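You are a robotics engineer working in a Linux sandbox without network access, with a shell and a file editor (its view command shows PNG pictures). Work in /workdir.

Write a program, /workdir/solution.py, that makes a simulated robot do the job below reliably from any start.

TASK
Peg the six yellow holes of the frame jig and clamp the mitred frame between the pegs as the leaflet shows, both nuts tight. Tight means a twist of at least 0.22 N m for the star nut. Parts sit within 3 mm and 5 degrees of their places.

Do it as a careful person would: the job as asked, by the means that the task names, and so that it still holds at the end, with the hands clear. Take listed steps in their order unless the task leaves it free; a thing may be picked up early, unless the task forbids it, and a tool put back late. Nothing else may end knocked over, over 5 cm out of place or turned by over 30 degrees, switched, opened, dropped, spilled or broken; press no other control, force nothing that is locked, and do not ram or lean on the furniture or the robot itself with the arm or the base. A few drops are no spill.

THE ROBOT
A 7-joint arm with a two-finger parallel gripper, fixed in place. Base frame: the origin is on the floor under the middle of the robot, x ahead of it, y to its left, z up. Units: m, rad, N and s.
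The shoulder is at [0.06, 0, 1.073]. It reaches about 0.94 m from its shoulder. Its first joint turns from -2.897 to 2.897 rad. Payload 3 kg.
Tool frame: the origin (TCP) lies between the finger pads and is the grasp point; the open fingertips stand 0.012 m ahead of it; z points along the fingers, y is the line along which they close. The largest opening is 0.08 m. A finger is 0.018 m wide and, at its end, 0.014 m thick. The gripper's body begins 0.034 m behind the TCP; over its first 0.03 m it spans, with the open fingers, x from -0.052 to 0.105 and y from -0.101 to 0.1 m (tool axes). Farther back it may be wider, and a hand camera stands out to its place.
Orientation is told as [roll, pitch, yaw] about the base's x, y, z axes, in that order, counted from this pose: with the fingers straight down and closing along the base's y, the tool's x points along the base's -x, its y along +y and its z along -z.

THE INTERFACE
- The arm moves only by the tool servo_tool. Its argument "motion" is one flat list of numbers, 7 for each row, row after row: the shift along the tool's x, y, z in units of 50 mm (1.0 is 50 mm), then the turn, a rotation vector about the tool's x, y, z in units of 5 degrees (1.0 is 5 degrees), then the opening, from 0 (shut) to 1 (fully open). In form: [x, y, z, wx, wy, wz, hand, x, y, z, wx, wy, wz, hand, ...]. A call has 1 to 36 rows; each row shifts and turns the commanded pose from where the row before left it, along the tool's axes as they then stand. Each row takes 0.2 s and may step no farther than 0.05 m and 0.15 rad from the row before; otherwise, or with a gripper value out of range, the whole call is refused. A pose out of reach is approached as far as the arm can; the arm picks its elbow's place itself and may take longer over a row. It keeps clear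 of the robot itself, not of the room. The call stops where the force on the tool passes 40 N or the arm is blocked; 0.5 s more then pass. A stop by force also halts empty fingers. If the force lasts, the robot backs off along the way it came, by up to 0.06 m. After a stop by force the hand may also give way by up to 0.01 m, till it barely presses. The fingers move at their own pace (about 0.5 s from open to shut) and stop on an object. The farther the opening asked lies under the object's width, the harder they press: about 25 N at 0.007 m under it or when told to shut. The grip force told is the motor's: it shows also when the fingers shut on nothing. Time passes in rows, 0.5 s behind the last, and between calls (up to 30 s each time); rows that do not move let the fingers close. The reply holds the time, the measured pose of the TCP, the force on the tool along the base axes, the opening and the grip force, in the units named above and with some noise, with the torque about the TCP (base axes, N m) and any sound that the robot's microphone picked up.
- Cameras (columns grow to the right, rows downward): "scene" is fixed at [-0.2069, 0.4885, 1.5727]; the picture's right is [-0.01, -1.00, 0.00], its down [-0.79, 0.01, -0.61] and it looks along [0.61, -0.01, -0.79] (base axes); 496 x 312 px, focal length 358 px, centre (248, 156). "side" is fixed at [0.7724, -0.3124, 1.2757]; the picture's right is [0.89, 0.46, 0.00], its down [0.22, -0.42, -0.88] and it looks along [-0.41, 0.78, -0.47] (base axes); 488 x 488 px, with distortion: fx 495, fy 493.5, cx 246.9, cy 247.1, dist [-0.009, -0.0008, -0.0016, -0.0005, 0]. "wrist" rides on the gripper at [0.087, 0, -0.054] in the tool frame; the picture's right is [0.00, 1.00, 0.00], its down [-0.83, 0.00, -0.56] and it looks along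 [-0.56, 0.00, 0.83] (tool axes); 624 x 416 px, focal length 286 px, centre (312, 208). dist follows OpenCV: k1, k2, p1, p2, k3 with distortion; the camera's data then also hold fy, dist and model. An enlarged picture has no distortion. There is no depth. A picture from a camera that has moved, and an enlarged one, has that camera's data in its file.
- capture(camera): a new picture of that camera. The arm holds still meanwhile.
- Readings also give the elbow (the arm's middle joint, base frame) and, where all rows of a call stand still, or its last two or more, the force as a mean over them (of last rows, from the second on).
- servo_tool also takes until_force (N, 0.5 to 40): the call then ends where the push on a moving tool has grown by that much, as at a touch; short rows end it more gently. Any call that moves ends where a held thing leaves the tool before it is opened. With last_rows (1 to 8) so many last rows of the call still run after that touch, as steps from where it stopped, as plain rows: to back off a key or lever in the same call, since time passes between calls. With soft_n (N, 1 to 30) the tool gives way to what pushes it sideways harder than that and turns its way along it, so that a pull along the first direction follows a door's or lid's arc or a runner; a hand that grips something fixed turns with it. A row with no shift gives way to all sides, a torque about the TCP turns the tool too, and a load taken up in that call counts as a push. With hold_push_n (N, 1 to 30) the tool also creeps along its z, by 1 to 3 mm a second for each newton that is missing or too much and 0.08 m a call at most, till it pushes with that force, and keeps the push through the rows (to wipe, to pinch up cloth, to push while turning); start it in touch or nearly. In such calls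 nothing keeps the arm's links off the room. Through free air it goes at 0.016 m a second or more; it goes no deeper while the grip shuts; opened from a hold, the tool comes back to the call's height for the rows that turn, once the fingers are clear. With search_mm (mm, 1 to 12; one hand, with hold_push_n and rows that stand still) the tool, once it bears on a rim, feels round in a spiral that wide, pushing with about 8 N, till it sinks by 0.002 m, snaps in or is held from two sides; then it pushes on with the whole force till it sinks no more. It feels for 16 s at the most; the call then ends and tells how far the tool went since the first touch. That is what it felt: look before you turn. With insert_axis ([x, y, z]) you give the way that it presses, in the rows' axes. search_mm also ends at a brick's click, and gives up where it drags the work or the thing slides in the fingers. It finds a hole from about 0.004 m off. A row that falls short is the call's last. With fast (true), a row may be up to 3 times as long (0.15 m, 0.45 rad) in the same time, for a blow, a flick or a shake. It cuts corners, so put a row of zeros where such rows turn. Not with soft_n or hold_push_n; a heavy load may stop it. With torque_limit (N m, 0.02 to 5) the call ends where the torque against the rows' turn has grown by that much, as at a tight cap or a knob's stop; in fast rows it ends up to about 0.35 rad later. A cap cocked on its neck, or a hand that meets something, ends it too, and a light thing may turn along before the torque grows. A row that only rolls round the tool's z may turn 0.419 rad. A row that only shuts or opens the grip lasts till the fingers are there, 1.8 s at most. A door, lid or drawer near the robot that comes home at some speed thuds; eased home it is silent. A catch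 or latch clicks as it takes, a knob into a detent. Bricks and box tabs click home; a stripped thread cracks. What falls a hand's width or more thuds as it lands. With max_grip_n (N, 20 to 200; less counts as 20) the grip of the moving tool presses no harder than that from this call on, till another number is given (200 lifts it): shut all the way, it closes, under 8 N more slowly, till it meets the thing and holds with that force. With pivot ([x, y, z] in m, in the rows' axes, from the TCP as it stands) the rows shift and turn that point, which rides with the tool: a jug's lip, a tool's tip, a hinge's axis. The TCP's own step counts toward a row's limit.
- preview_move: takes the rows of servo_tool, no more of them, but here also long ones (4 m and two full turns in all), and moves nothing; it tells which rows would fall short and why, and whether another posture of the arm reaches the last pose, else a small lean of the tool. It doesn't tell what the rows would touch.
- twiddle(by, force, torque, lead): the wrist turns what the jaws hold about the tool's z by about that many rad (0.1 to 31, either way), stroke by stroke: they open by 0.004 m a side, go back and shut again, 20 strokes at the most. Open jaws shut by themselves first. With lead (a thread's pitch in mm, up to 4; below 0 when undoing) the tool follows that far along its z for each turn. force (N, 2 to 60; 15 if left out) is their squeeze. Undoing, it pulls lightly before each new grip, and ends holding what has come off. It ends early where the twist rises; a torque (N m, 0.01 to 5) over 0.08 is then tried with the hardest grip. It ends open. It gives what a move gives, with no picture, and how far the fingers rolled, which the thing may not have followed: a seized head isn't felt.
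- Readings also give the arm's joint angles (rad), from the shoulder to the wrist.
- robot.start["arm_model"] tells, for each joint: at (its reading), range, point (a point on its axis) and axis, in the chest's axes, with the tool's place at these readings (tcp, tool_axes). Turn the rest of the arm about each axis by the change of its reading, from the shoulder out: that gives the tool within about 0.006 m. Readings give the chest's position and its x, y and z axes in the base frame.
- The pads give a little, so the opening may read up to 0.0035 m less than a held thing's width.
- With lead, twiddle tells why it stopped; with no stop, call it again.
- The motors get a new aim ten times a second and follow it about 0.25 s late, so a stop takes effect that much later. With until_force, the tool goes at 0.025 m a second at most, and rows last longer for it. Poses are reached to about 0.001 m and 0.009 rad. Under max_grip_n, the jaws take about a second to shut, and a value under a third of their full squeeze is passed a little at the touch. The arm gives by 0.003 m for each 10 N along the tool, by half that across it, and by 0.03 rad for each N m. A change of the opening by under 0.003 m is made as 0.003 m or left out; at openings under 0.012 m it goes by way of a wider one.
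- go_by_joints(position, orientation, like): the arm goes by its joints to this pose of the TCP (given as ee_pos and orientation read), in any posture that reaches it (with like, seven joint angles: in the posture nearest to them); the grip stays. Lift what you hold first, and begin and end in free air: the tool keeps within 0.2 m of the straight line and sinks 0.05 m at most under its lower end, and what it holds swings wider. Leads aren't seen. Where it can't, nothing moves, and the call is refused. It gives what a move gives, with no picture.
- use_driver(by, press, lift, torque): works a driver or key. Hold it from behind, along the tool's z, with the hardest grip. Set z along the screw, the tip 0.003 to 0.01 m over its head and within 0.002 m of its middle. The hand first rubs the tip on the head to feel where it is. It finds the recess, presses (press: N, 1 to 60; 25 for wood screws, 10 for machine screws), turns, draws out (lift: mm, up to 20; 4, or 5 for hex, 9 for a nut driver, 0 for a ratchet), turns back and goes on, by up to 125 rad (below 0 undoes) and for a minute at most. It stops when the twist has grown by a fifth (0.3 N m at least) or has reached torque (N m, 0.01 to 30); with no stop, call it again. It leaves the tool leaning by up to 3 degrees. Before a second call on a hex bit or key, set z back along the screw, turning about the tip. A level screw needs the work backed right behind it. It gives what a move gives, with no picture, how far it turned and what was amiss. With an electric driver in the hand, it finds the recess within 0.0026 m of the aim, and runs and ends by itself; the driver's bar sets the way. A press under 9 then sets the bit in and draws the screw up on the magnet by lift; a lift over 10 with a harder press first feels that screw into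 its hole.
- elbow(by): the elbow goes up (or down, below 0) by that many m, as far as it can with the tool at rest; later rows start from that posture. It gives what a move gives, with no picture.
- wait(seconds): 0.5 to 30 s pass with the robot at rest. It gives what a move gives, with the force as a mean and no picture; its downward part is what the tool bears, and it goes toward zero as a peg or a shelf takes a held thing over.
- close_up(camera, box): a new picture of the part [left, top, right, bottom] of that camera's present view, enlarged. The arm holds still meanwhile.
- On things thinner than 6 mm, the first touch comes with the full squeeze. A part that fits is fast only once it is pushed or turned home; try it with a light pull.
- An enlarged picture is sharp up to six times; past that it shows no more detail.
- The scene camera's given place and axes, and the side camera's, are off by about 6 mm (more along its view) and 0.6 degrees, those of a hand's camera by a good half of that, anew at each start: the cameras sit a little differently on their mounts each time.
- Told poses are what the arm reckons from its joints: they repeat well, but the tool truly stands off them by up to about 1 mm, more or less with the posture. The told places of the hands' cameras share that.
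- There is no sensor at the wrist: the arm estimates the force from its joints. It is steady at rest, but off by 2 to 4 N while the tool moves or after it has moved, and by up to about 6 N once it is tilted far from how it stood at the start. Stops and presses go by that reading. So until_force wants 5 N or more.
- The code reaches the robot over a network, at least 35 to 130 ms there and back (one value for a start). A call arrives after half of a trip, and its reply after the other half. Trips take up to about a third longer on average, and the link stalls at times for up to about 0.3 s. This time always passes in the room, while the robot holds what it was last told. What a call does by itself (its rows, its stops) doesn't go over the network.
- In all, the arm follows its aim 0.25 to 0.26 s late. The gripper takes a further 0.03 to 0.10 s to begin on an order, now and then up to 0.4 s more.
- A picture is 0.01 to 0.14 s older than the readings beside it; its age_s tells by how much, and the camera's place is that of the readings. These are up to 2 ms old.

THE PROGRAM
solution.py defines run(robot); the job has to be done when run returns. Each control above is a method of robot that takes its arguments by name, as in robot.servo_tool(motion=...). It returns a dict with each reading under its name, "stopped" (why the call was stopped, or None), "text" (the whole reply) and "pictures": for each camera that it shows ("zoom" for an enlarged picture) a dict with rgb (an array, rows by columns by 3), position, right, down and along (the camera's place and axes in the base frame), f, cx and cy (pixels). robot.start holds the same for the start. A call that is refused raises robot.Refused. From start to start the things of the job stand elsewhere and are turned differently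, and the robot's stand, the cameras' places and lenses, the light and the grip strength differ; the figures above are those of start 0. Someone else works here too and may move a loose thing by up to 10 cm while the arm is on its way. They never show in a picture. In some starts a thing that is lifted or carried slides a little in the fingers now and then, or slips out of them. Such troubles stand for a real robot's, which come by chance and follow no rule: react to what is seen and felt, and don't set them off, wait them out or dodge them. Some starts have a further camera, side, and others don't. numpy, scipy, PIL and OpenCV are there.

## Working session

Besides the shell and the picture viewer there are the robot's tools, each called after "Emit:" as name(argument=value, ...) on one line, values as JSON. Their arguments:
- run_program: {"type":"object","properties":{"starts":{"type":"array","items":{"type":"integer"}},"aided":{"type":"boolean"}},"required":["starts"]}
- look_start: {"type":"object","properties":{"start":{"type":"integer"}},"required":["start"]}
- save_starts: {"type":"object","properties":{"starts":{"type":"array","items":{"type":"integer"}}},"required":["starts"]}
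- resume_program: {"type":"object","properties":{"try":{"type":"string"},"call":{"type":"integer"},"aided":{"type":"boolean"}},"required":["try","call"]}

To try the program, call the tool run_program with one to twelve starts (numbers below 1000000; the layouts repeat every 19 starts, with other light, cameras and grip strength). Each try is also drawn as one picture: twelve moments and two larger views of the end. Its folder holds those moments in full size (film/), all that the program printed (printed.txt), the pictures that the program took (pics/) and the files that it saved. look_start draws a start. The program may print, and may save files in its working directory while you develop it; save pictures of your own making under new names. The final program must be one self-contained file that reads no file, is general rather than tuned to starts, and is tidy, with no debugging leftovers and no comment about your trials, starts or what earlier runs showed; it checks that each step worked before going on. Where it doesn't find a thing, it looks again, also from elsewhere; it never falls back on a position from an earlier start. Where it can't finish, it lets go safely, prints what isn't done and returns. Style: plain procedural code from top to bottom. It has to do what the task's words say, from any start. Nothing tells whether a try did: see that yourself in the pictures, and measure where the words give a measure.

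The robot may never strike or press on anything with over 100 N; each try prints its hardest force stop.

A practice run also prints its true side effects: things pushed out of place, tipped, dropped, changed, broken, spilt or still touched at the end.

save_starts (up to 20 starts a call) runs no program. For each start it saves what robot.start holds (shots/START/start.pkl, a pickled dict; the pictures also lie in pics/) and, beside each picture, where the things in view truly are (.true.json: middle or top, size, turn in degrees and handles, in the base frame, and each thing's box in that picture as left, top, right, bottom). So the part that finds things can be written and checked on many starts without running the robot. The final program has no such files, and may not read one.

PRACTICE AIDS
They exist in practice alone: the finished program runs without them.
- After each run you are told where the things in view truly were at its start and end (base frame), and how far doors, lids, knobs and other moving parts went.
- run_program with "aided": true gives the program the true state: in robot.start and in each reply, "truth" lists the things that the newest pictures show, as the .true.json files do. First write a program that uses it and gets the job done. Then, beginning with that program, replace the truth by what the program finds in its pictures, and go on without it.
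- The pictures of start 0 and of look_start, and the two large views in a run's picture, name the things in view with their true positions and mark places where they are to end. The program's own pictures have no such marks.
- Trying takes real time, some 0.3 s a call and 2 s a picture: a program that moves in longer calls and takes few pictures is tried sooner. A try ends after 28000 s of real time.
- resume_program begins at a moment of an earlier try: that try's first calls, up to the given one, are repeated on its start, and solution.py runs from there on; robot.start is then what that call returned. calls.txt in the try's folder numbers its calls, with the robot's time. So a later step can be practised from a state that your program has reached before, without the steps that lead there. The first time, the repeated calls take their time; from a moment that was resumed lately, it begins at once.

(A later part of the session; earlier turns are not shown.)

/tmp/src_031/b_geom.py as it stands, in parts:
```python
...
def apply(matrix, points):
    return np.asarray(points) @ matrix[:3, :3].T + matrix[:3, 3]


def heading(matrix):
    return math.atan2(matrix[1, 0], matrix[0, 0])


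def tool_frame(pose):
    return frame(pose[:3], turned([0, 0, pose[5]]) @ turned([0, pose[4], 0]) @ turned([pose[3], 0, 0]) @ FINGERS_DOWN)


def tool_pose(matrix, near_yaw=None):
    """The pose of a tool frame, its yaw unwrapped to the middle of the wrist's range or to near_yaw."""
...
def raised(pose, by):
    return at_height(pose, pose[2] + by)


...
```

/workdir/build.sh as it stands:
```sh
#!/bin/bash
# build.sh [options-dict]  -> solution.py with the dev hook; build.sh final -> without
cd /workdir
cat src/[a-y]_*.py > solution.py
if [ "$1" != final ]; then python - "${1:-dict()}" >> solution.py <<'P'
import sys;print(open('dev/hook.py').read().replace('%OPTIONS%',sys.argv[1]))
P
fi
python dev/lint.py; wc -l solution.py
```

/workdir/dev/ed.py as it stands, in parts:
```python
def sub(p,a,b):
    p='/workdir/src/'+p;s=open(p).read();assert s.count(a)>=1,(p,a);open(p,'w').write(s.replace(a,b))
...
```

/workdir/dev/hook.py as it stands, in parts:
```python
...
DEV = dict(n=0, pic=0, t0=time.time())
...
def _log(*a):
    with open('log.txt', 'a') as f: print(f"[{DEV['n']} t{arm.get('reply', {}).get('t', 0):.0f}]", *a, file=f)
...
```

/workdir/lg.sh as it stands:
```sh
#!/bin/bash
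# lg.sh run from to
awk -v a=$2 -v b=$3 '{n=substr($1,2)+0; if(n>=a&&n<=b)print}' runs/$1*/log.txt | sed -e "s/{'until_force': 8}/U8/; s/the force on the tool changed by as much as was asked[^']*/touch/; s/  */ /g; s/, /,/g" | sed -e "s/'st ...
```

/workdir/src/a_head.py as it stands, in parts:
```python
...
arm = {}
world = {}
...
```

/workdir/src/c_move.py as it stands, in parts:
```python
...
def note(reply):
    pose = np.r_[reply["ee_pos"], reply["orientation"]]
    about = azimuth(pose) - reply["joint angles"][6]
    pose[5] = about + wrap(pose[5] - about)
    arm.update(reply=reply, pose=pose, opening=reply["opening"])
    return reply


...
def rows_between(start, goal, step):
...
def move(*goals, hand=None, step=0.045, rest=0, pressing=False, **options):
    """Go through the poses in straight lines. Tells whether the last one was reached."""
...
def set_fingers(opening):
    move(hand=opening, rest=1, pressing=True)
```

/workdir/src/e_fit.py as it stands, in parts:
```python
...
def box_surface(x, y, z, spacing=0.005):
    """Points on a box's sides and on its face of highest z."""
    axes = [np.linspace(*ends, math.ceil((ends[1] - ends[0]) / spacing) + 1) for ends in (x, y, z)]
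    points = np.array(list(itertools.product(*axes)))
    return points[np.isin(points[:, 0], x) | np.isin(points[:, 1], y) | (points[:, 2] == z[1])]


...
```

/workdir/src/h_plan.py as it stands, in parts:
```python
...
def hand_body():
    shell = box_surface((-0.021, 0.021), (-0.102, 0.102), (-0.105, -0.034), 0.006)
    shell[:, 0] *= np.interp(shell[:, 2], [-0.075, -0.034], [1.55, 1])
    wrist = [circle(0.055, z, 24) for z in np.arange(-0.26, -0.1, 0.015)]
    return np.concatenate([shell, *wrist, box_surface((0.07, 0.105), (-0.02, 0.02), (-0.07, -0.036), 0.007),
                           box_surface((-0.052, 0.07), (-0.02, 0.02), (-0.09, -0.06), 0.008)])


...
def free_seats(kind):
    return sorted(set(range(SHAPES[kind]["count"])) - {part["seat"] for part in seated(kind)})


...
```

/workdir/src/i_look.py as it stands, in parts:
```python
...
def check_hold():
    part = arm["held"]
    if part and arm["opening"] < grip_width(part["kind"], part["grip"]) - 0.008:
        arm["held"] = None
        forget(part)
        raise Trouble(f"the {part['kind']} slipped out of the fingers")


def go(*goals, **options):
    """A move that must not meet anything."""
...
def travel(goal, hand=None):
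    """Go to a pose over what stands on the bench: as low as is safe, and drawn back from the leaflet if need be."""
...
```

Emit:
resume_program(try="050_start58", call=211)

```text
start 58: the program ran to its end; ended at 429 s after 45 calls; force stops 0; side effects: none; picture: runs/051_start58/film.png
truly, at the start (base frame, m): locating peg middle [0.262, 0.382, 0.772], turned -45.0 degrees; locating peg middle [0.296, 0.416, 0.772], turned -45.0 degrees; locating peg middle [0.33, 0.45, 0.772], turned -45.0 degrees; locating peg middle [0.363, 0.484, 0.772], turned -45.0 degrees; locating peg middle [0.397, 0.518, 0.772], turned -45.0 degrees; locating peg middle [0.431, 0.552, 0.772], turned -45.0 degrees; long mitred tube middle [0.363, 0.566, 0.75], turned 46.0 degrees; long mitred tube middle [0.307, 0.606, 0.75], turned -151.0 degrees; short mitred tube middle [0.231, 0.445, 0.75], turned 52.0 degrees; short mitred tube middle [0.168, 0.475, 0.75], turned -127.0 degrees; clamp bridge middle [0.628, 0.485, 0.748], turned -170.0 degrees; clamp bridge middle [0.452, 0.155, 0.748], turned 30.0 degrees; star nut middle [0.564, 0.177, 0.751], turned -161.0 degrees; star nut middle [0.747, 0.25, 0.751], turned -10.0 degrees; grill rod middle [0.159, 0.548, 0.76], turned 45.0 degrees; grill rod middle [0.131, 0.576, 0.76], turned 45.0 degrees
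truly, at the end (base frame, m): locating peg middle [0.552, 0.255, 0.788], turned -45.0 degrees; locating peg middle [0.446, 0.431, 0.788], turned -44.0 degrees; locating peg middle [0.41, 0.325, 0.788], turned -44.0 degrees; locating peg middle [0.516, 0.432, 0.788], turned -45.0 degrees; locating peg middle [0.587, 0.361, 0.788], turned -45.0 degrees; locating peg middle [0.481, 0.254, 0.788], turned 31.0 degrees; long mitred tube middle [0.363, 0.566, 0.75], turned 46.0 degrees; long mitred tube middle [0.307, 0.606, 0.75], turned -151.0 degrees; short mitred tube middle [0.231, 0.445, 0.75], turned 52.0 degrees; short mitred tube middle [0.168, 0.475, 0.75], turned -127.0 degrees; clamp bridge middle [0.628, 0.485, 0.748], turned -170.0 degrees; clamp bridge middle [0.452, 0.155, 0.748], turned 30.0 degrees; star nut middle [0.564, 0.177, 0.751], turned -161.0 degrees; star nut middle [0.747, 0.25, 0.751], turned -10.0 degrees; pointed upright middle [0.695, 0.044, 0.752], turned -45.0 degrees; pointed upright middle [0.737, 0.002, 0.752], turned -45.0 degrees
truly, parts that move: left fixture clamp lever turns from 0 (shut) to 98 (open) degrees: 98 at the start, 98 to 98 on the way, 98 at the end
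Trying again: the fingers came down on something at the peg.
```

```bash
cd /workdir && ./lg.sh 051_start58 211 260 230 | sed -e 's/J \[[^]]*\]//; s/T \[[^]]*\]//' | cut -c1-190
```

```text
[211 t340] NEXT peg real 281
[211 t340] PICK peg (-156 9.2 -27.5 -68 70.1 68) grip (-2.5 0 0 69.3 -69.3 -69.3) 0.06800000000004203
[212 t340] servo 11 [0.3951,0.4596,0.8038] [-0.003,0.002,-0.813] F [-0.7,-0.8,-2.3]  o 0.0683  
[213 t343] CONFIRM peg 1 True (0 -0.1 -1.6 4.9 0 0) 0.7 [1. 1.]
[214 t343] servo 1 [0.3939,0.4584,0.7935] [-0.004,0.0,-0.904] F [-1.1,-1.1,1.3]  o 0.0683  
[215 t344] servo 10 U8 [0.3941,0.4588,0.7681] [0.005,-0.004,-0.904] F [-1.7,-0.4,1.2]  o 0.0683  {'stopped': "stopped in row 8: touch's line,as far along as the tool got"} 
[216 t346] servo 3 [0.3932,0.4578,0.8178] [0.004,-0.002,-0.904] F [-0.2,1.4,-1.7]  o 0.0683  
[216 t347] TROUBLE the fingers came down on something at the peg
[217 t347] servo 3 [0.3934,0.4577,0.8678] [0.004,-0.002,-0.904] F [0.2,-1.7,-2.0]  o 0.0683  
[217 t348] LOOK AGAIN
[218 t348] servo 16 [0.3873,0.4503,0.9609] [-0.002,0.351,0.944] F [-3.5,1.8,-3.0]  o 0.0801  
[220 t352] servo 8 [0.3961,0.4482,0.9608] [0.005,0.347,1.839] F [-2.2,0.9,-1.5]  o 0.0801  
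[222 t354] servo 15 [0.383,0.457,0.9604] [-0.005,0.348,0.038] F [-0.9,-1.3,-2.9]  o 0.0801  
[223 t358] CONFIRM bridge 1 True (-0.5 0.3 0 0 0 -0.6) 1.0 [1. 1.]
[223 t358] CONFIRM nut 1 True (-0.7 0.6 0 0 0 -1.2) 0.96 [0.91 1. ]
[223 t358] REVIEW missing [] 0.4s
[223 t358] NEXT peg real 301
[223 t358] NEXT peg real 301
[223 t358] PICK peg (-155.2 8.1 -27.6 -69.9 68.9 69.9) grip (-5.1 0 0 -78.6 -52.1 52.1) 0.06800000000071267
[224 t358] servo 19 [0.3941,0.4583,0.8071] [-0.004,0.399,2.368] F [-0.9,-0.3,-1.4]  o 0.0679  
[225 t363] CONFIRM peg 1 True (0.1 1.3 0.3 2.4 0 0) 0.87 [1. 1.]
[226 t363] servo 1 [0.3939,0.4597,0.7965] [-0.002,0.4,2.327] F [-0.6,-1.1,1.3]  o 0.0679  
[227 t364] servo 10 U8 [0.3943,0.4594,0.7563] [-0.002,0.4,2.328] F [-1.5,0.5,-0.7]  o 0.0679  
[228 t366] servo 1 [0.3943,0.4594,0.7562] [-0.002,0.4,2.328] F [-1.5,0.7,-0.2]  o 0.0518  
[229 t368] servo 3 [0.3937,0.4593,0.8063] [-0.002,0.4,2.328] F [-2.5,-0.4,-4.5]  o 0.0518  
[229 t369] PUT peg (-100 150 -27.5 127.3 0 -127.3)
[230 t369] servo 26 [0.5341,0.5203,0.8057] [-0.002,0.4,-2.355] F [-2.9,-1.9,-4.2]  o 0.0518  
[231 t375] HOLD peg (1.4 0.5 0.2 0.3 0.2 0) fits 51 0.74 0.74 jig (0 0 0 0 0 0) part (-100.7 149.9 20.4 -127.3 0.1 127.1) 
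[232 t375] servo 1 [0.5347,0.5199,0.7975] [-0.002,0.401,-2.355] F [-1.2,-2.5,-2.0]  o 0.0518  
[233 t377] servo 10 U8 [0.5343,0.5205,0.7583] [0.0,0.398,-2.354] F [-1.2,-0.1,0.8]  o 0.0518  
[234 t379] servo 1 [0.5347,0.5197,0.7577] [0.002,0.393,-2.356] F [-1.5,1.4,0.1]  o 0.0577  
[235 t380] servo 3 [0.5344,0.52,0.8069] [0.0,0.396,-2.354] F [-0.7,-1.3,-2.6]  o 0.0577  
[235 t382] NEXT peg real 329
[235 t382] PICK peg (-100 150 -27.5 127.3 0 -127.3) grip (-5 0 13 0 -38.4 0) 0.041
[236 t382] servo 26 [0.5247,0.5288,0.8065] [0.001,0.9,2.354] F [-1.9,1.6,-0.9]  o 0.0409  
[237 t388] CONFIRM peg 1 False (0 0 0 0 0 0) 0.58 [0.81 1. ]
[238 t388] servo 23 [0.5354,0.5213,0.9144] [0.0,0.351,0.831] F [-1.4,0.7,-0.4]  o 0.0798  
[240 t393] servo 8 [0.5339,0.5214,0.9142] [-0.001,0.352,1.729] F [-2.5,0.5,-2.5]  o 0.0798  
[242 t395] servo 15 [0.5363,0.5192,0.9158] [0.0,0.345,-0.071] F [-0.8,-0.3,-3.5]  o 0.0798  
[243 t399] CONFIRM peg 3 True (0.1 -4 0 0.4 0 0) 0.92 [1. 3.]
[244 t399] servo 30 [0.528,0.532,0.8069] [-0.001,0.899,2.346] F [-1.2,-0.4,0.1]  o 0.0409  
[245 t406] servo 1 [0.5276,0.5321,0.7969] [-0.003,0.899,2.344] F [-2.7,-0.8,-1.0]  o 0.0409  
[246 t407] servo 10 U8 [0.5274,0.5316,0.7565] [-0.001,0.899,2.346] F [-3.3,1.4,-0.3]  o 0.0409  
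[247 t409] servo 1 [0.5274,0.5316,0.7567] [-0.003,0.899,2.346] F [-3.4,1.4,-0.4]  o 0.0241  
[248 t410] servo 3 [0.5276,0.5312,0.8065] [0.0,0.897,2.347] F [-1.4,1.7,-4.3]  o 0.0241  
[249 t411] servo 23 [0.4825,0.25,0.851] [-0.003,-0.67,1.831] F [-0.6,-0.7,-2.9]  o 0.0241  
[250 t417] HOLD peg (0 -0.2 -1.1 0 -0.1 0) fits 1 0.94 0.94 jig (-0.7 0.3 0 0.1 0.1 0.1) part (50.5 -74.2 57.8 -0.3 0 149.8) 
[251 t417] servo 1 [0.4824,0.2499,0.8365] [-0.002,-0.67,1.831] F [0.0,-0.6,-2.5]  o 0.0241  
[252 t418] servo 10 U8 [0.482,0.2506,0.8161] [-0.002,-0.67,1.831] F [-1.6,-0.1,-2.9]  o 0.0241  {'stopped': "stopped in row 7: touch's line,as far along as the tool got"} 
[253 t419] servo 3 {'hold_push_n': 8,'search_mm': 4} [0.482,0.2492,0.8007] [-0.003,-0.683,1.857] F [0.6,0.0,-0.9]  o 0.0241  {'stopped': 'stopped in row 3: it sank and bear
[254 t427] servo 1 [0.4821,0.2491,0.8007] [-0.003,-0.683,1.859] F [0.7,-0.3,-0.5]  o 0.0311  
[255 t428] servo 3 [0.4819,0.2491,0.851] [-0.003,-0.682,1.856] F [-0.8,-1.6,-2.7]  o 0.0311  
[256 t429] CHECK peg 5 True (-0.9 -0.3 0.1 0 0 0) [np.float64(0.94),np.float64(0.93)] 
[256 t429] NEXT long tube real 377
[256 t429] END real 377
```

```bash
cd /workdir && cat > dev/do_probe.py <<'E'
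J=world['jig']
for e,d in [(0,0.038),(0,0.046),(0,0.054),(0,0.062),(0,0.07),(0.02,0.046),(-0.02,0.046),(0.035,0.046),(-0.035,0.046),(0.035,0.038),(-0.035,0.038),(0.06,0.038),(-0.06,0.038)]:
    P=np.r_[apply(J,[-0.05+e,-0.075-d,0.012]),0,0,heading(J)+math.pi/2];P=tool_pose(tool_frame(P))
    if e==0 and d==0.038: travel(raised(P,0.03),0.03)
    go(P)
    r=move(raised(P,-0.037),step=0.003,until_force=6,pressing=True)
    print('probe',e,d,r,'peg top behind TCP',round(J[2,3]+0.034-arm['pose'][2],4))
    move(P)
raise SystemExit
E
./build.sh "dict(resume=('050_start58',211),do=open('/workdir/dev/do_probe.py').read())"
```

```text
2147 solution.py
```

Emit:
resume_program(try="050_start58", call=211)

```text
start 58: the program ran to its end; ended at 403 s after 40 calls; force stops 0; side effects: none; picture: runs/052_start58/film.png
truly, at the start (base frame, m): locating peg middle [0.262, 0.382, 0.772], turned -45.0 degrees; locating peg middle [0.296, 0.416, 0.772], turned -45.0 degrees; locating peg middle [0.33, 0.45, 0.772], turned -45.0 degrees; locating peg middle [0.363, 0.484, 0.772], turned -45.0 degrees; locating peg middle [0.397, 0.518, 0.772], turned -45.0 degrees; locating peg middle [0.431, 0.552, 0.772], turned -45.0 degrees; long mitred tube middle [0.363, 0.566, 0.75], turned 46.0 degrees; long mitred tube middle [0.307, 0.606, 0.75], turned -151.0 degrees; short mitred tube middle [0.231, 0.445, 0.75], turned 52.0 degrees; short mitred tube middle [0.168, 0.475, 0.75], turned -127.0 degrees; clamp bridge middle [0.628, 0.485, 0.748], turned -170.0 degrees; clamp bridge middle [0.452, 0.155, 0.748], turned 30.0 degrees; star nut middle [0.564, 0.177, 0.751], turned -161.0 degrees; star nut middle [0.747, 0.25, 0.751], turned -10.0 degrees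; grill rod middle [0.159, 0.548, 0.76], turned 45.0 degrees; grill rod middle [0.131, 0.576, 0.76], turned 45.0 degrees
truly, at the end (base frame, m): locating peg middle [0.552, 0.255, 0.788], turned -45.0 degrees; locating peg middle [0.446, 0.431, 0.788], turned -44.0 degrees; locating peg middle [0.41, 0.325, 0.788], turned -44.0 degrees; locating peg middle [0.516, 0.432, 0.788], turned -45.0 degrees; locating peg middle [0.587, 0.361, 0.788], turned -45.0 degrees; locating peg middle [0.393, 0.459, 0.753], turned -47.0 degrees; long mitred tube middle [0.363, 0.566, 0.75], turned 46.0 degrees; long mitred tube middle [0.307, 0.606, 0.75], turned -151.0 degrees; short mitred tube middle [0.231, 0.445, 0.75], turned 52.0 degrees; short mitred tube middle [0.168, 0.475, 0.75], turned -127.0 degrees; clamp bridge middle [0.628, 0.485, 0.748], turned -170.0 degrees; clamp bridge middle [0.452, 0.155, 0.748], turned 30.0 degrees; star nut middle [0.564, 0.177, 0.751], turned -161.0 degrees; star nut middle [0.747, 0.25, 0.751], turned -10.0 degrees; grill rod middle [0.159, 0.548, 0.76], turned 45.0 degrees; grill rod middle [0.131, 0.576, 0.76], turned 45.0 degrees
probe 0 0.038 False peg top behind TCP 0.0447
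probe 0 0.046 False peg top behind TCP 0.0447
probe 0 0.054 False peg top behind TCP 0.0447
probe 0 0.062 False peg top behind TCP 0.0448
probe 0 0.07 True peg top behind TCP 0.0584
probe 0.02 0.046 False peg top behind TCP 0.0446
probe -0.02 0.046 False peg top behind TCP 0.0449
probe 0.035 0.046 True peg top behind TCP 0.0575
probe -0.035 0.046 True peg top behind TCP 0.0581
probe 0.035 0.038 True peg top behind TCP 0.0588
probe -0.035 0.038 True peg top behind TCP 0.0585
probe 0.06 0.038 True peg top behind TCP 0.0594
probe -0.06 0.038 True peg top behind TCP 0.058
```

```bash
cd /workdir && cat > dev/do_probe.py <<'E'
J=world['jig'];first=True
for side,e,d in [(1,-0.008,0.04),(1,-0.008,0.05),(1,-0.008,0.06),(1,-0.008,0.07),(1,-0.008,0.08),(1,-0.008,0.095),(1,-0.008,0.11),(1,-0.008,0.12),(1,-0.024,0.05),(1,-0.028,0.05),(1,-0.032,0.05),(1,-0.024,0.09),(1,-0.03,0.09),(1,-0.036,0.09),(1,-0.045,0.09)]:
    P=np.r_[apply(J,[0.1+d,-0.025+e,0.02]),0,0,heading(J)];P=tool_pose(tool_frame(P))
    if first: travel(raised(P,0.04),0.0);first=False
    go(P)
    r=move(raised(P,-0.044),step=0.003,until_force=6,pressing=True)
    print('probe',e,d,r,round(J[2,3]+0.034-arm['pose'][2],4))
    move(P)
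raise SystemExit
E
./build.sh "dict(resume=('050_start58',211),do=open('/workdir/dev/do_probe.py').read())"
```

```text
2147 solution.py
```

Emit:
resume_program(try="050_start58", call=211)

```text
start 58: the program ran to its end; ended at 416 s after 46 calls; force stops 0; side effects: none; picture: runs/053_start58/film.png
truly, at the start (base frame, m): locating peg middle [0.262, 0.382, 0.772], turned -45.0 degrees; locating peg middle [0.296, 0.416, 0.772], turned -45.0 degrees; locating peg middle [0.33, 0.45, 0.772], turned -45.0 degrees; locating peg middle [0.363, 0.484, 0.772], turned -45.0 degrees; locating peg middle [0.397, 0.518, 0.772], turned -45.0 degrees; locating peg middle [0.431, 0.552, 0.772], turned -45.0 degrees; long mitred tube middle [0.363, 0.566, 0.75], turned 46.0 degrees; long mitred tube middle [0.307, 0.606, 0.75], turned -151.0 degrees; short mitred tube middle [0.231, 0.445, 0.75], turned 52.0 degrees; short mitred tube middle [0.168, 0.475, 0.75], turned -127.0 degrees; clamp bridge middle [0.628, 0.485, 0.748], turned -170.0 degrees; clamp bridge middle [0.452, 0.155, 0.748], turned 30.0 degrees; star nut middle [0.564, 0.177, 0.751], turned -161.0 degrees; star nut middle [0.747, 0.25, 0.751], turned -10.0 degrees; grill rod middle [0.159, 0.548, 0.76], turned 45.0 degrees; grill rod middle [0.131, 0.576, 0.76], turned 45.0 degrees
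truly, at the end (base frame, m): locating peg middle [0.552, 0.255, 0.788], turned -45.0 degrees; locating peg middle [0.446, 0.431, 0.788], turned -44.0 degrees; locating peg middle [0.41, 0.325, 0.788], turned -44.0 degrees; locating peg middle [0.516, 0.432, 0.788], turned -45.0 degrees; locating peg middle [0.587, 0.361, 0.788], turned -45.0 degrees; locating peg middle [0.393, 0.459, 0.753], turned -47.0 degrees; long mitred tube middle [0.363, 0.566, 0.75], turned 46.0 degrees; long mitred tube middle [0.307, 0.606, 0.75], turned -151.0 degrees; short mitred tube middle [0.231, 0.445, 0.75], turned 52.0 degrees; short mitred tube middle [0.168, 0.475, 0.75], turned -127.0 degrees; clamp bridge middle [0.628, 0.485, 0.748], turned -170.0 degrees; clamp bridge middle [0.452, 0.155, 0.748], turned 30.0 degrees; star nut middle [0.562, 0.181, 0.751], turned -161.0 degrees; star nut middle [0.747, 0.25, 0.751], turned -10.0 degrees; pointed upright middle [0.695, 0.044, 0.752], turned -45.0 degrees; pointed upright middle [0.737, 0.002, 0.752], turned -45.0 degrees
probe -0.008 0.04 True 0.0572
probe -0.008 0.05 True 0.0586
probe -0.008 0.06 True 0.0581
probe -0.008 0.07 True 0.0573
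probe -0.008 0.08 False 0.0529
probe -0.008 0.095 False 0.0484
probe -0.008 0.11 True 0.0567
probe -0.008 0.12 True 0.0571
probe -0.024 0.05 False 0.0395
probe -0.028 0.05 False 0.0393
probe -0.032 0.05 False 0.0393
probe -0.024 0.09 True 0.057
probe -0.03 0.09 True 0.0565
probe -0.036 0.09 True 0.0566
probe -0.045 0.09 True 0.0569
```

```bash
cd /workdir && cat > /tmp/e.py <<'E'
exec(open('dev/ed.py').read())
sub('h_plan.py','''    return np.concatenate([shell, *wrist, box_surface((0.07, 0.105), (-0.02, 0.02), (-0.07, -0.036), 0.007),
                           box_surface((-0.052, 0.07), (-0.02, 0.02), (-0.09, -0.06), 0.008)])''','''    fittings = [box_surface(x, (-0.02, 0.02), (-0.09, z), 0.008)
                for x, z in (((-0.052, -0.028), -0.0435), ((0.03, 0.07), -0.058), ((0.07, 0.105), -0.044))]
    return np.concatenate([shell, *wrist, *fittings])''')
E
python /tmp/e.py; cat dev/do_slips.py; ls dev
```

```text
_rng=np.random.default_rng(int(arm['robot'].start['pictures']['scene']['rgb'].sum())+DEV.get('seed',0))
_todo=list(_rng.choice(DEV.get('slots',['peg3','peg1','long tube2','long tube1','short tube2','short tube1','bridge2','bridge1','nut2','nut1']),DEV.get('slips',3),replace=False))
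_log('SLIPS',[str(s) for s in _todo])
_seat=seat
def seat(p):
    k=p['kind'];slot=f'{k}{len(free_seats(k))}'
    if slot in _todo:
        _todo.remove(slot)
        goal=tool_pose(world['jig']@best_seat(k,p['grip'],height_maps())[2]@p['grip'])
        a=arm['aim'].copy();goal[2]=a[2]=max(goal[2]+0.05,0.78+0.09)
        d=np.linalg.norm((goal-a)[:2]);share=1-min(0.85,_rng.uniform(0.03,0.14)/d)
        go(a);go(a+(goal-a)*share)
        move(a+(goal-a)*(share+0.03/d),hand=0.07,rest=2);_log('DROPPED',k,_rel(tool_frame(arm['pose'])));set_fingers(0);check_hold()
    _seat(p)
if _rng.random()<DEV.get('nutfail',0):
    _tw=twiddle
    def twiddle(**o):
        r=_tw(**o)
        if not DEV.get('failed'): DEV['failed']=1;_log('FAKED JAM');return r[0],3
        return r
a1.py
a2.py
a3.py
a4.py
a5.py
a6.py
base.py
casts.pkl
do_drag.py
do_drops.py
do_over.py
do_probe.py
do_roll.py
do_slips.py
drops.py
e1.py
e2.py
e3.py
e4.py
e5.py
e6.py
ed.py
fin.py
hook.py
lib.py
lint.py
m1.py
m2.py
m3.py
t1.py
t10.py
t11.py
t2.py
t3.py
t4.py
t5.py
t6.py
t7.py
t8.py
t9.py
u1.py
u2.py
u3.py
u4.py
u5.py
u6.py
u7.py
v1.py
v2.py
v3.py
v4.py
v5.py
v6.py
w1.py
w2.py
w3.py
w4.py
w5.py
w6.py
w7.py
w8.py
w9.py
x1.py
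x2.py
x3.py
x4.py
y1.py
y2.py
y3.py
y4.py
y5.py
y6.py
z1.py
z2.py
z3.py
z4.py
z5.py
z6.py
z7.py
```

```bash
cd /workdir && cat > dev/do_slips.py <<'E'
_rng=np.random.default_rng(int(arm['robot'].start['pictures']['scene']['rgb'].sum())+DEV.get('seed',0))
_todo=list(_rng.choice(DEV.get('slots',['peg3','peg1','long tube2','long tube1','short tube2','short tube1','bridge2','bridge1','nut2','nut1']),DEV.get('slips',3),replace=False))
_log('SLIPS',[str(s) for s in _todo])
_put_in,_go=put_in,go
def _dropping(*goals,**o):
    globals()['go']=_go
    path=[arm['aim'],*goals];rows=[r for a,b in zip(path,path[1:]) for r in rows_between(a,b,0.045)]
    length=np.cumsum([np.linalg.norm(r[:2]) for r in rows]);k=int(np.searchsorted(length,_rng.uniform(0.0,0.95)*length[-1]))
    for r in rows[k:k+2]: r[6]=0.7
    for first in range(0,len(rows),36): note(arm['robot'].servo_tool(motion=[float(v) for r in rows[first:first+36] for v in r]))
    arm['aim']=np.array(goals[-1]);set_fingers(0);_log('DROPPED',k,len(rows));check_hold()
def put_in(p):
    slot=f"{p['kind']}{len(free_seats(p['kind']))}"
    if slot in _todo: _todo.remove(slot);globals()['go']=_dropping
    _put_in(p)
E
grep -h -B2 "slipped out" runs/0{31,36,49,50}*/log.txt | grep -E "servo|TROUBLE" | awk '/TROUBLE/{print prev2, "|", $4,$5} {prev2=prev; prev=$4}' | sort | uniq -c | sort -rn | head -30
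./build.sh "dict(do=open('/workdir/dev/do_slips.py').read(),slips=3,patience=14,slots=['peg6','peg5','peg4','peg3','peg2','peg1'],stop='long tube')"
```

```text
      4 3 | the peg
      2 3 | the short
      2 3 | the bridge
      2 10 | the nut
      1 6 | the peg
      1 33 | the short
      1 3 | the long
      1 15 | the short
      1 13 | the peg
      1 12 | the peg
2148 solution.py
```

Emit:
run_program(starts=[60,61,62,63,64,65,66,67])

```text
start 60: the program ran to its end; ended at 397 s after 226 calls; force stops 0; side effects: none; picture: runs/054_start60/film.png
truly, at the start (base frame, m): locating peg middle [0.262, 0.453, 0.772], turned -45.0 degrees; locating peg middle [0.296, 0.486, 0.772], turned -45.0 degrees; locating peg middle [0.33, 0.52, 0.772], turned -45.0 degrees; locating peg middle [0.363, 0.554, 0.772], turned -45.0 degrees; locating peg middle [0.397, 0.588, 0.772], turned -45.0 degrees; locating peg middle [0.431, 0.622, 0.772], turned -45.0 degrees; long mitred tube middle [0.371, 0.645, 0.75], turned 48.0 degrees; long mitred tube middle [0.241, 0.657, 0.75], turned -134.0 degrees; short mitred tube middle [0.337, 0.355, 0.75], turned -22.0 degrees; short mitred tube middle [0.228, 0.536, 0.75], turned 14.0 degrees; clamp bridge middle [0.685, 0.485, 0.748], turned -135.0 degrees; clamp bridge middle [0.487, 0.224, 0.748], turned 45.0 degrees; star nut middle [0.636, 0.28, 0.751], turned -34.0 degrees; star nut middle [0.749, 0.383, 0.751], turned 46.0 degrees; grill rod middle [0.159, 0.619, 0.76], turned 45.0 degrees; grill rod middle [0.131, 0.647, 0.76], turned 45.0 degrees
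truly, at the end (base frame, m): locating peg middle [0.516, 0.502, 0.788], turned -42.0 degrees; locating peg middle [0.552, 0.326, 0.788], turned -36.0 degrees; locating peg middle [0.446, 0.502, 0.788], turned -44.0 degrees; locating peg middle [0.587, 0.431, 0.788], turned -45.0 degrees; locating peg middle [0.41, 0.396, 0.788], turned -45.0 degrees; locating peg middle [0.481, 0.325, 0.788], turned -46.0 degrees; long mitred tube middle [0.371, 0.645, 0.75], turned 48.0 degrees; long mitred tube middle [0.241, 0.657, 0.75], turned -134.0 degrees; short mitred tube middle [0.337, 0.355, 0.75], turned -22.0 degrees; short mitred tube middle [0.175, 0.523, 0.75], turned 14.0 degrees; clamp bridge middle [0.685, 0.485, 0.748], turned -135.0 degrees; clamp bridge middle [0.487, 0.224, 0.748], turned 45.0 degrees; star nut middle [0.636, 0.28, 0.751], turned -34.0 degrees; star nut middle [0.749, 0.383, 0.751], turned 46.0 degrees; pointed upright middle [0.695, 0.115, 0.752], turned -45.0 degrees; pointed upright middle [0.737, 0.072, 0.752], turned -45.0 degrees
truly, parts that move: left fixture clamp lever turns from 0 (shut) to 98 (open) degrees: 98 at the start, 98 to 98 on the way, 98 at the end; left fixture clamp plunger slides from -1 (shut) to 14 (open) mm: 12.1 at the start, 12.1 to 12.1 on the way, 12.1 at the end
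Trying again: the peg slipped out of the fingers.
Trying again: the peg slipped out of the fingers.
Trying again: the peg slipped out of the fingers.

start 61: the program ran to its end; ended at 1342 s after 743 calls; force stops 0; side effects: none; picture: runs/054_start61/film.png
truly, at the start (base frame, m): locating peg middle [0.226, 0.417, 0.772], turned -45.0 degrees; locating peg middle [0.26, 0.451, 0.772], turned -45.0 degrees; locating peg middle [0.294, 0.485, 0.772], turned -45.0 degrees; locating peg middle [0.328, 0.519, 0.772], turned -45.0 degrees; locating peg middle [0.362, 0.553, 0.772], turned -45.0 degrees; locating peg middle [0.396, 0.587, 0.772], turned -45.0 degrees; long mitred tube middle [0.563, 0.541, 0.75], turned 135.0 degrees; long mitred tube middle [0.269, 0.618, 0.75], turned -122.0 degrees; short mitred tube middle [0.297, 0.321, 0.75], turned -81.0 degrees; short mitred tube middle [0.185, 0.517, 0.75], turned 140.0 degrees; clamp bridge middle [0.584, 0.147, 0.748], turned 14.0 degrees; clamp bridge middle [0.496, 0.188, 0.748], turned -44.0 degrees; star nut middle [0.636, 0.406, 0.751], turned 47.0 degrees; star nut middle [0.648, 0.281, 0.751], turned -17.0 degrees; left fixture clamp lever middle [0.747, -0.047, 0.892], turned to 98.0 degrees (shut 0.0, open 98.0); left fixture clamp plunger middle [0.787, -0.029, 0.892], slid to 0.0121 (shut -0.001, open 0.014)
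truly, at the end (base frame, m): locating peg middle [0.41, 0.467, 0.788], turned -44.0 degrees; locating peg middle [0.516, 0.29, 0.788], turned -45.0 degrees; locating peg middle [0.481, 0.467, 0.788], turned -45.0 degrees; locating peg middle [0.375, 0.361, 0.788], turned -45.0 degrees; locating peg middle [0.332, 0.4, 0.793], turned -172.0 degrees; locating peg middle [0.552, 0.396, 0.788], turned -46.0 degrees; long mitred tube middle [0.563, 0.541, 0.75], turned 135.0 degrees; long mitred tube middle [0.269, 0.618, 0.75], turned -122.0 degrees; short mitred tube middle [0.297, 0.321, 0.75], turned -81.0 degrees; short mitred tube middle [0.157, 0.507, 0.75], turned 143.0 degrees; clamp bridge middle [0.584, 0.147, 0.748], turned 14.0 degrees; clamp bridge middle [0.496, 0.188, 0.748], turned -44.0 degrees; star nut middle [0.636, 0.406, 0.751], turned 47.0 degrees; star nut middle [0.648, 0.281, 0.751], turned -17.0 degrees; leaflet middle [0.738, 0.575, 0.873], turned -48.0 degrees
truly, parts that move: left fixture clamp lever turns from 0 (shut) to 98 (open) degrees: 98 at the start, 98 to 98 on the way, 98 at the end; left fixture clamp plunger slides from -1 (shut) to 14 (open) mm: 12.1 at the start, 12.1 to 12.1 on the way, 12.1 at the end
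Trying again: the peg slipped out of the fingers.
Trying again: the peg slipped out of the fingers.
Trying again: there is no way to grip a peg.
Trying again: there is no way to grip a peg.
Trying again: there is no way to grip a peg.
Trying again: there is no way to grip a peg.
Trying again: there is no way to grip a peg.
Trying again: there is no way to grip a peg.
Trying again: there is no way to grip a peg.
Trying again: there is no way to grip a peg.
Not done: 5 of 6 pegs are seen in place; 0 of 2 long tubes are seen in place; 0 of 2 short tubes are seen in place; 0 of 2 bridges are seen in place; 0 of 2 nuts are seen in place.

start 62: the program ran to its end; ended at 1256 s after 691 calls; force stops 0; side effects: none; picture: runs/054_start62/film.png
truly, at the start (base frame, m): locating peg middle [0.297, 0.488, 0.772], turned -45.0 degrees; locating peg middle [0.331, 0.522, 0.772], turned -45.0 degrees; locating peg middle [0.365, 0.556, 0.772], turned -45.0 degrees; locating peg middle [0.399, 0.59, 0.772], turned -45.0 degrees; locating peg middle [0.433, 0.624, 0.772], turned -45.0 degrees; locating peg middle [0.467, 0.658, 0.772], turned -45.0 degrees; long mitred tube middle [0.46, 0.742, 0.75], turned 45.0 degrees; long mitred tube middle [0.392, 0.749, 0.75], turned 56.0 degrees; short mitred tube middle [0.263, 0.53, 0.75], turned 49.0 degrees; short mitred tube middle [0.226, 0.582, 0.75], turned 34.0 degrees; clamp bridge middle [0.504, 0.253, 0.748], turned 50.0 degrees; clamp bridge middle [0.79, 0.399, 0.748], turned -52.0 degrees; star nut middle [0.672, 0.318, 0.751], turned -42.0 degrees; star nut middle [0.764, 0.264, 0.751], turned 29.0 degrees; grill rod middle [0.194, 0.654, 0.76], turned 45.0 degrees
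truly, at the end (base frame, m): locating peg middle [0.406, 0.543, 0.752], turned -21.0 degrees; locating peg middle [0.622, 0.467, 0.788], turned -44.0 degrees; locating peg middle [0.481, 0.538, 0.788], turned -45.0 degrees; locating peg middle [0.551, 0.537, 0.788], turned -45.0 degrees; locating peg middle [0.587, 0.361, 0.788], turned -45.0 degrees; locating peg middle [0.445, 0.431, 0.788], turned -44.0 degrees; long mitred tube middle [0.46, 0.742, 0.75], turned 45.0 degrees; long mitred tube middle [0.392, 0.749, 0.75], turned 56.0 degrees; short mitred tube middle [0.263, 0.53, 0.75], turned 49.0 degrees; short mitred tube middle [0.226, 0.582, 0.75], turned 34.0 degrees; clamp bridge middle [0.628, 0.219, 0.748], turned 45.0 degrees; clamp bridge middle [0.79, 0.399, 0.748], turned -52.0 degrees; star nut middle [0.672, 0.318, 0.751], turned -42.0 degrees; star nut middle [0.764, 0.264, 0.751], turned 29.0 degrees; leaflet middle [0.813, 0.638, 0.873], turned -45.0 degrees; pointed upright middle [0.73, 0.15, 0.752], turned -45.0 degrees
truly, parts that move: left fixture clamp lever turns from 0 (shut) to 98 (open) degrees: 98 at the start, 98 to 98 on the way, 98 at the end; left fixture clamp plunger slides from -1 (shut) to 14 (open) mm: 12.1 at the start, 12.1 to 12.1 on the way, 12.1 at the end
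Trying again: the peg slipped out of the fingers.
Trying again: the peg slipped out of the fingers.
Trying again: the peg slipped out of the fingers.
Trying again: there is no way to grip a peg.
Trying again: there is no way to grip a peg.
Trying again: there is no way to grip a peg.
Trying again: there is no way to grip a peg.
Trying again: a peg is missing.
Trying again: there is no way to grip a peg.
Trying again: the peg is not where it was.
Not done: 5 of 6 pegs are seen in place; 0 of 2 long tubes are seen in place; 0 of 2 short tubes are seen in place; 0 of 2 bridges are seen in place; 0 of 2 nuts are seen in place.

start 63: the program ran to its end; ended at 1676 s after 942 calls; force stops 0; side effects: none; picture: runs/054_start63/film.png
truly, at the start (base frame, m): locating peg middle [0.191, 0.453, 0.772], turned -45.0 degrees; locating peg middle [0.225, 0.486, 0.772], turned -45.0 degrees; locating peg middle [0.259, 0.52, 0.772], turned -45.0 degrees; locating peg middle [0.293, 0.554, 0.772], turned -45.0 degrees; locating peg middle [0.327, 0.588, 0.772], turned -45.0 degrees; locating peg middle [0.361, 0.622, 0.772], turned -45.0 degrees; long mitred tube middle [0.304, 0.651, 0.75], turned 43.0 degrees; long mitred tube middle [0.277, 0.708, 0.75], turned 42.0 degrees; short mitred tube middle [0.28, 0.333, 0.75], turned -39.0 degrees; short mitred tube middle [0.127, 0.562, 0.75], turned 59.0 degrees; clamp bridge middle [0.734, 0.281, 0.748], turned -123.0 degrees; clamp bridge middle [0.382, 0.242, 0.748], turned 79.0 degrees; star nut middle [0.586, 0.286, 0.751], turned -36.0 degrees; star nut middle [0.632, 0.213, 0.751], turned -32.0 degrees; pointed upright middle [0.624, 0.115, 0.752], turned -45.0 degrees; left fixture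 clamp lever middle [0.712, -0.011, 0.892], turned to 98.0 degrees (shut 0.0, open 98.0)
truly, at the end (base frame, m): locating peg middle [0.535, 0.237, 0.752], turned 45.0 degrees; locating peg middle [0.516, 0.431, 0.788], turned -45.0 degrees; locating peg middle [0.297, 0.498, 0.76], turned -90.0 degrees; locating peg middle [0.375, 0.502, 0.788], turned -45.0 degrees; locating peg middle [0.481, 0.325, 0.788], turned -45.0 degrees; locating peg middle [0.445, 0.502, 0.788], turned -45.0 degrees; long mitred tube middle [0.304, 0.651, 0.75], turned 43.0 degrees; long mitred tube middle [0.277, 0.708, 0.75], turned 42.0 degrees; short mitred tube middle [0.28, 0.333, 0.75], turned -39.0 degrees; short mitred tube middle [0.127, 0.562, 0.75], turned 59.0 degrees; clamp bridge middle [0.734, 0.281, 0.748], turned -123.0 degrees; clamp bridge middle [0.405, 0.189, 0.748], turned -134.0 degrees; star nut middle [0.586, 0.286, 0.751], turned -36.0 degrees; star nut middle [0.632, 0.213, 0.751], turned -32.0 degrees; leaflet middle [0.67, 0.553, 0.873], turned -46.0 degrees; pointed upright middle [0.624, 0.115, 0.752], turned -45.0 degrees
truly, parts that move: left fixture clamp lever turns from 0 (shut) to 98 (open) degrees: 98 at the start, 98 to 98 on the way, 98 at the end; left fixture clamp plunger slides from -1 (shut) to 14 (open) mm: 12.1 at the start, 12.1 to 12.1 on the way, 12.1 at the end
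Trying again: the peg slipped out of the fingers.
Trying again: there is no way to grip a peg.
Trying again: the peg slipped out of the fingers.
Trying again: the peg is not where it was.
Trying again: the peg is not where it was.
Trying again: there is no way to grip a peg.
Trying again: the peg is not where it was.
Trying again: there is no way to grip a peg.
Not done: 4 of 6 pegs are seen in place; 0 of 2 long tubes are seen in place; 0 of 2 short tubes are seen in place; 0 of 2 bridges are seen in place; 0 of 2 nuts are seen in place.

start 64: the program ran to its end; ended at 1274 s after 714 calls; force stops 0; side effects: none; picture: runs/054_start64/film.png
truly, at the start (base frame, m): locating peg middle [0.226, 0.417, 0.772], turned -45.0 degrees; locating peg middle [0.26, 0.451, 0.772], turned -45.0 degrees; locating peg middle [0.294, 0.485, 0.772], turned -45.0 degrees; locating peg middle [0.328, 0.519, 0.772], turned -45.0 degrees; locating peg middle [0.362, 0.553, 0.772], turned -45.0 degrees; locating peg middle [0.396, 0.587, 0.772], turned -45.0 degrees; long mitred tube middle [0.415, 0.695, 0.75], turned 121.0 degrees; long mitred tube middle [0.54, 0.529, 0.75], turned -81.0 degrees; short mitred tube middle [0.189, 0.474, 0.75], turned 54.0 degrees; short mitred tube middle [0.295, 0.305, 0.75], turned -51.0 degrees; clamp bridge middle [0.557, 0.17, 0.748], turned 12.0 degrees; clamp bridge middle [0.407, 0.203, 0.748], turned -8.0 degrees; star nut middle [0.682, 0.312, 0.751], turned -73.0 degrees; star nut middle [0.734, 0.254, 0.751], turned -59.0 degrees; pointed upright middle [0.659, 0.08, 0.752], turned -45.0 degrees; pointed upright middle [0.702, 0.037, 0.752], turned -45.0 degrees
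truly, at the end (base frame, m): locating peg middle [0.552, 0.396, 0.788], turned -45.0 degrees; locating peg middle [0.357, 0.504, 0.753], turned -45.0 degrees; locating peg middle [0.269, 0.577, 0.753], turned 0.0 degrees; locating peg middle [0.516, 0.29, 0.788], turned -51.0 degrees; locating peg middle [0.481, 0.467, 0.788], turned -45.0 degrees; locating peg middle [0.41, 0.467, 0.788], turned -45.0 degrees; long mitred tube middle [0.415, 0.695, 0.75], turned 121.0 degrees; long mitred tube middle [0.54, 0.529, 0.75], turned -81.0 degrees; short mitred tube middle [0.189, 0.474, 0.75], turned 54.0 degrees; short mitred tube middle [0.295, 0.305, 0.75], turned -51.0 degrees; clamp bridge middle [0.64, 0.199, 0.748], turned -180.0 degrees; clamp bridge middle [0.407, 0.203, 0.748], turned -8.0 degrees; star nut middle [0.682, 0.312, 0.751], turned -73.0 degrees; star nut middle [0.734, 0.254, 0.751], turned -59.0 degrees; leaflet middle [0.728, 0.618, 0.873], turned -43.0 degrees; pointed upright middle [0.659, 0.08, 0.752], turned -45.0 degrees
truly, parts that move: left fixture clamp lever turns from 0 (shut) to 98 (open) degrees: 98 at the start, 98 to 98 on the way, 98 at the end; left fixture clamp plunger slides from -1 (shut) to 14 (open) mm: 12.1 at the start, 12.1 to 12.1 on the way, 12.1 at the end
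Trying again: the peg slipped out of the fingers.
Trying again: the fingers came down on something at the peg.
Trying again: the peg slipped out of the fingers.
Trying again: the peg slipped out of the fingers.
Trying again: there is no way to grip a peg.
Trying again: there is no way to grip a peg.
Trying again: there is no way to grip a peg.
Trying again: the peg is not where it was.
Trying again: there is no way to grip a peg.
Trying again: there is no way to grip a peg.
Trying again: there is no way to grip a peg.
Not done: 4 of 6 pegs are seen in place; 0 of 2 long tubes are seen in place; 0 of 2 short tubes are seen in place; 0 of 2 bridges are seen in place; 0 of 2 nuts are seen in place.

start 65: the program ran to its end; ended at 2253 s after 1229 calls; force stops 0; side effects: none; picture: runs/054_start65/film.png
truly, at the start (base frame, m): locating peg middle [0.226, 0.417, 0.772], turned -45.0 degrees; locating peg middle [0.26, 0.451, 0.772], turned -45.0 degrees; locating peg middle [0.294, 0.485, 0.772], turned -45.0 degrees; locating peg middle [0.328, 0.519, 0.772], turned -45.0 degrees; locating peg middle [0.362, 0.553, 0.772], turned -45.0 degrees; locating peg middle [0.396, 0.587, 0.772], turned -45.0 degrees; long mitred tube middle [0.317, 0.603, 0.75], turned 49.0 degrees; long mitred tube middle [0.282, 0.655, 0.75], turned 32.0 degrees; short mitred tube middle [0.172, 0.477, 0.75], turned 51.0 degrees; short mitred tube middle [0.157, 0.542, 0.75], turned -135.0 degrees; clamp bridge middle [0.584, 0.086, 0.748], turned -60.0 degrees; clamp bridge middle [0.548, 0.189, 0.748], turned 5.0 degrees; star nut middle [0.639, 0.267, 0.751], turned -23.0 degrees; star nut middle [0.73, 0.227, 0.751], turned -46.0 degrees; grill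 rod middle [0.124, 0.583, 0.76], turned 45.0 degrees; grill rod middle [0.095, 0.612, 0.76], turned 45.0 degrees
truly, at the end (base frame, m): locating peg middle [0.303, 0.421, 0.752], turned -72.0 degrees; locating peg middle [0.481, 0.467, 0.788], turned -36.0 degrees; locating peg middle [0.294, 0.485, 0.772], turned -45.0 degrees; locating peg middle [0.328, 0.519, 0.772], turned -45.0 degrees; locating peg middle [0.362, 0.553, 0.772], turned -45.0 degrees; locating peg middle [0.49, 0.366, 0.792], turned 96.0 degrees; long mitred tube middle [0.317, 0.603, 0.75], turned 49.0 degrees; long mitred tube middle [0.282, 0.655, 0.75], turned 32.0 degrees; short mitred tube middle [0.172, 0.477, 0.75], turned 51.0 degrees; short mitred tube middle [0.157, 0.542, 0.75], turned -135.0 degrees; clamp bridge middle [0.693, 0.361, 0.748], turned 135.0 degrees; clamp bridge middle [0.503, 0.129, 0.748], turned 45.0 degrees; star nut middle [0.639, 0.267, 0.751], turned -23.0 degrees; star nut middle [0.73, 0.227, 0.751], turned -46.0 degrees; leaflet middle [0.606, 0.641, 0.873], turned -51.0 degrees; pointed upright middle [0.659, 0.08, 0.752], turned -45.0 degrees
truly, parts that move: left fixture clamp lever turns from 0 (shut) to 98 (open) degrees: 98 at the start, 98 to 98 on the way, 98 at the end; left fixture clamp plunger slides from -1 (shut) to 14 (open) mm: 12.1 at the start, 12.1 to 12.1 on the way, 12.1 at the end
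Trying again: the peg slipped out of the fingers.
Trying again: there is no way to grip a peg.
Trying again: the peg slipped out of the fingers.
Trying again: there is no way to grip a peg.
Trying again: the peg slipped out of the fingers.
Trying again: there is no way to grip a peg.
Trying again: the peg is not in its place.
Trying again: there is no way to grip a peg.
Trying again: there is no way to grip a peg.
Trying again: there is no way to grip a peg.
Trying again: the peg is not where it was.
Not done: 1 of 6 pegs are seen in place; 0 of 2 long tubes are seen in place; 0 of 2 short tubes are seen in place; 0 of 2 bridges are seen in place; 0 of 2 nuts are seen in place.

start 66: the program ran to its end; ended at 1611 s after 878 calls; force stops 0; side effects: none; picture: runs/054_start66/film.png
truly, at the start (base frame, m): locating peg middle [0.455, 0.235, 0.772], turned -90.0 degrees; locating peg middle [0.503, 0.235, 0.772], turned -90.0 degrees; locating peg middle [0.551, 0.235, 0.772], turned -90.0 degrees; locating peg middle [0.599, 0.235, 0.772], turned -90.0 degrees; locating peg middle [0.647, 0.235, 0.772], turned -90.0 degrees; locating peg middle [0.695, 0.235, 0.772], turned -90.0 degrees; long mitred tube middle [0.715, 0.295, 0.75], turned -168.0 degrees; long mitred tube middle [0.647, 0.369, 0.75], turned 2.0 degrees; short mitred tube middle [0.487, 0.307, 0.75], turned -13.0 degrees; short mitred tube middle [0.456, 0.106, 0.75], turned -115.0 degrees; clamp bridge middle [0.433, -0.055, 0.748], turned -20.0 degrees; clamp bridge middle [0.546, -0.183, 0.748], turned -168.0 degrees; star nut middle [0.69, -0.116, 0.751], turned 112.0 degrees; star nut middle [0.66, -0.191, 0.751], turned -111.0 degrees; grill rod middle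 [0.5, 0.425, 0.76], turned 0.0 degrees; grill rod middle [0.5, 0.465, 0.76], turned 0.0 degrees
truly, at the end (base frame, m): locating peg middle [0.459, 0.224, 0.79], turned -90.0 degrees; locating peg middle [0.57, -0.06, 0.788], turned -90.0 degrees; locating peg middle [0.397, 0.233, 0.753], turned 112.0 degrees; locating peg middle [0.67, -0.01, 0.788], turned -90.0 degrees; locating peg middle [0.62, 0.14, 0.788], turned -90.0 degrees; locating peg middle [0.67, 0.09, 0.788], turned -90.0 degrees; long mitred tube middle [0.715, 0.295, 0.75], turned -168.0 degrees; long mitred tube middle [0.647, 0.369, 0.75], turned 2.0 degrees; short mitred tube middle [0.487, 0.307, 0.75], turned -13.0 degrees; short mitred tube middle [0.456, 0.105, 0.75], turned -115.0 degrees; clamp bridge middle [0.421, -0.052, 0.748], turned 180.0 degrees; clamp bridge middle [0.67, -0.316, 0.748], turned 0.0 degrees; star nut middle [0.69, -0.116, 0.751], turned 112.0 degrees; star nut middle [0.66, -0.191, 0.751], turned -111.0 degrees; leaflet middle [0.893, -0.057, 0.873], turned -103.0 degrees; pointed upright middle [0.523, -0.31, 0.752], turned -90.0 degrees
truly, parts that move: left fixture clamp lever turns from 0 (shut) to 98 (open) degrees: 98 at the start, 98 to 98 on the way, 98 at the end; left fixture clamp plunger slides from -1 (shut) to 14 (open) mm: 12.1 at the start, 12.1 to 12.1 on the way, 12.1 at the end
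Trying again: the peg slipped out of the fingers.
Trying again: the peg slipped out of the fingers.
Trying again: the peg is not where it was.
Trying again: the peg is not where it was.
Trying again: the peg is not where it was.
Trying again: the peg is not where it was.
Trying again: the peg is not where it was.
Not done: 4 of 6 pegs are seen in place; 0 of 2 long tubes are seen in place; 0 of 2 short tubes are seen in place; 0 of 2 bridges are seen in place; 0 of 2 nuts are seen in place.

start 67: the program ran to its end; ended at 1708 s after 959 calls; force stops 0; side effects: none; picture: runs/054_start67/film.png
truly, at the start (base frame, m): locating peg middle [0.156, 0.559, 0.772], turned -45.0 degrees; locating peg middle [0.19, 0.593, 0.772], turned -45.0 degrees; locating peg middle [0.223, 0.626, 0.772], turned -45.0 degrees; locating peg middle [0.257, 0.66, 0.772], turned -45.0 degrees; locating peg middle [0.291, 0.694, 0.772], turned -45.0 degrees; locating peg middle [0.325, 0.728, 0.772], turned -45.0 degrees; long mitred tube middle [0.328, 0.825, 0.75], turned 49.0 degrees; long mitred tube middle [0.201, 0.805, 0.75], turned 54.0 degrees; short mitred tube middle [0.147, 0.641, 0.75], turned 51.0 degrees; short mitred tube middle [0.068, 0.664, 0.75], turned 29.0 degrees; clamp bridge middle [0.517, 0.302, 0.748], turned 20.0 degrees; clamp bridge middle [0.582, 0.494, 0.748], turned -140.0 degrees; star nut middle [0.562, 0.429, 0.751], turned -82.0 degrees; star nut middle [0.571, 0.348, 0.751], turned -40.0 degrees; pointed upright middle [0.589, 0.221, 0.752], turned -45.0 degrees; pointed upright middle [0.631, 0.179, 0.752], turned -45.0 degrees
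truly, at the end (base frame, m): locating peg middle [0.304, 0.502, 0.788], turned -45.0 degrees; locating peg middle [0.339, 0.608, 0.788], turned -46.0 degrees; locating peg middle [0.481, 0.537, 0.788], turned -44.0 degrees; locating peg middle [0.446, 0.431, 0.788], turned -45.0 degrees; locating peg middle [0.41, 0.608, 0.788], turned -45.0 degrees; locating peg middle [0.237, 0.563, 0.752], turned -54.0 degrees; long mitred tube middle [0.328, 0.825, 0.75], turned 49.0 degrees; long mitred tube middle [0.201, 0.805, 0.75], turned 54.0 degrees; short mitred tube middle [0.147, 0.641, 0.75], turned 51.0 degrees; short mitred tube middle [0.068, 0.664, 0.75], turned 29.0 degrees; clamp bridge middle [0.415, 0.286, 0.748], turned 45.0 degrees; clamp bridge middle [0.591, 0.498, 0.748], turned -166.0 degrees; star nut middle [0.562, 0.429, 0.751], turned -82.0 degrees; star nut middle [0.571, 0.348, 0.751], turned -40.0 degrees; leaflet middle [0.62, 0.714, 0.873], turned -60.0 degrees; pointed upright middle [0.589, 0.221, 0.752], turned -45.0 degrees
truly, parts that move: left fixture clamp lever turns from 0 (shut) to 98 (open) degrees: 98 at the start, 98 to 98 on the way, 98 at the end; left fixture clamp plunger slides from -1 (shut) to 14 (open) mm: 12.1 at the start, 12.1 to 12.1 on the way, 12.1 at the end
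Trying again: the peg slipped out of the fingers.
Trying again: the peg slipped out of the fingers.
Trying again: there is no way to grip a peg.
Trying again: there is no way to grip a peg.
Trying again: the peg is not where it was.
Trying again: the peg is not where it was.
Trying again: the peg is not where it was.
Trying again: there is no way to grip a peg.
Trying again: something is in the way where the peg was to be put down.
Trying again: the peg is not where it was.
Trying again: there is no way to grip a peg.
Not done: 5 of 6 pegs are seen in place; 0 of 2 long tubes are seen in place; 0 of 2 short tubes are seen in place; 0 of 2 bridges are seen in place; 0 of 2 nuts are seen in place.
```

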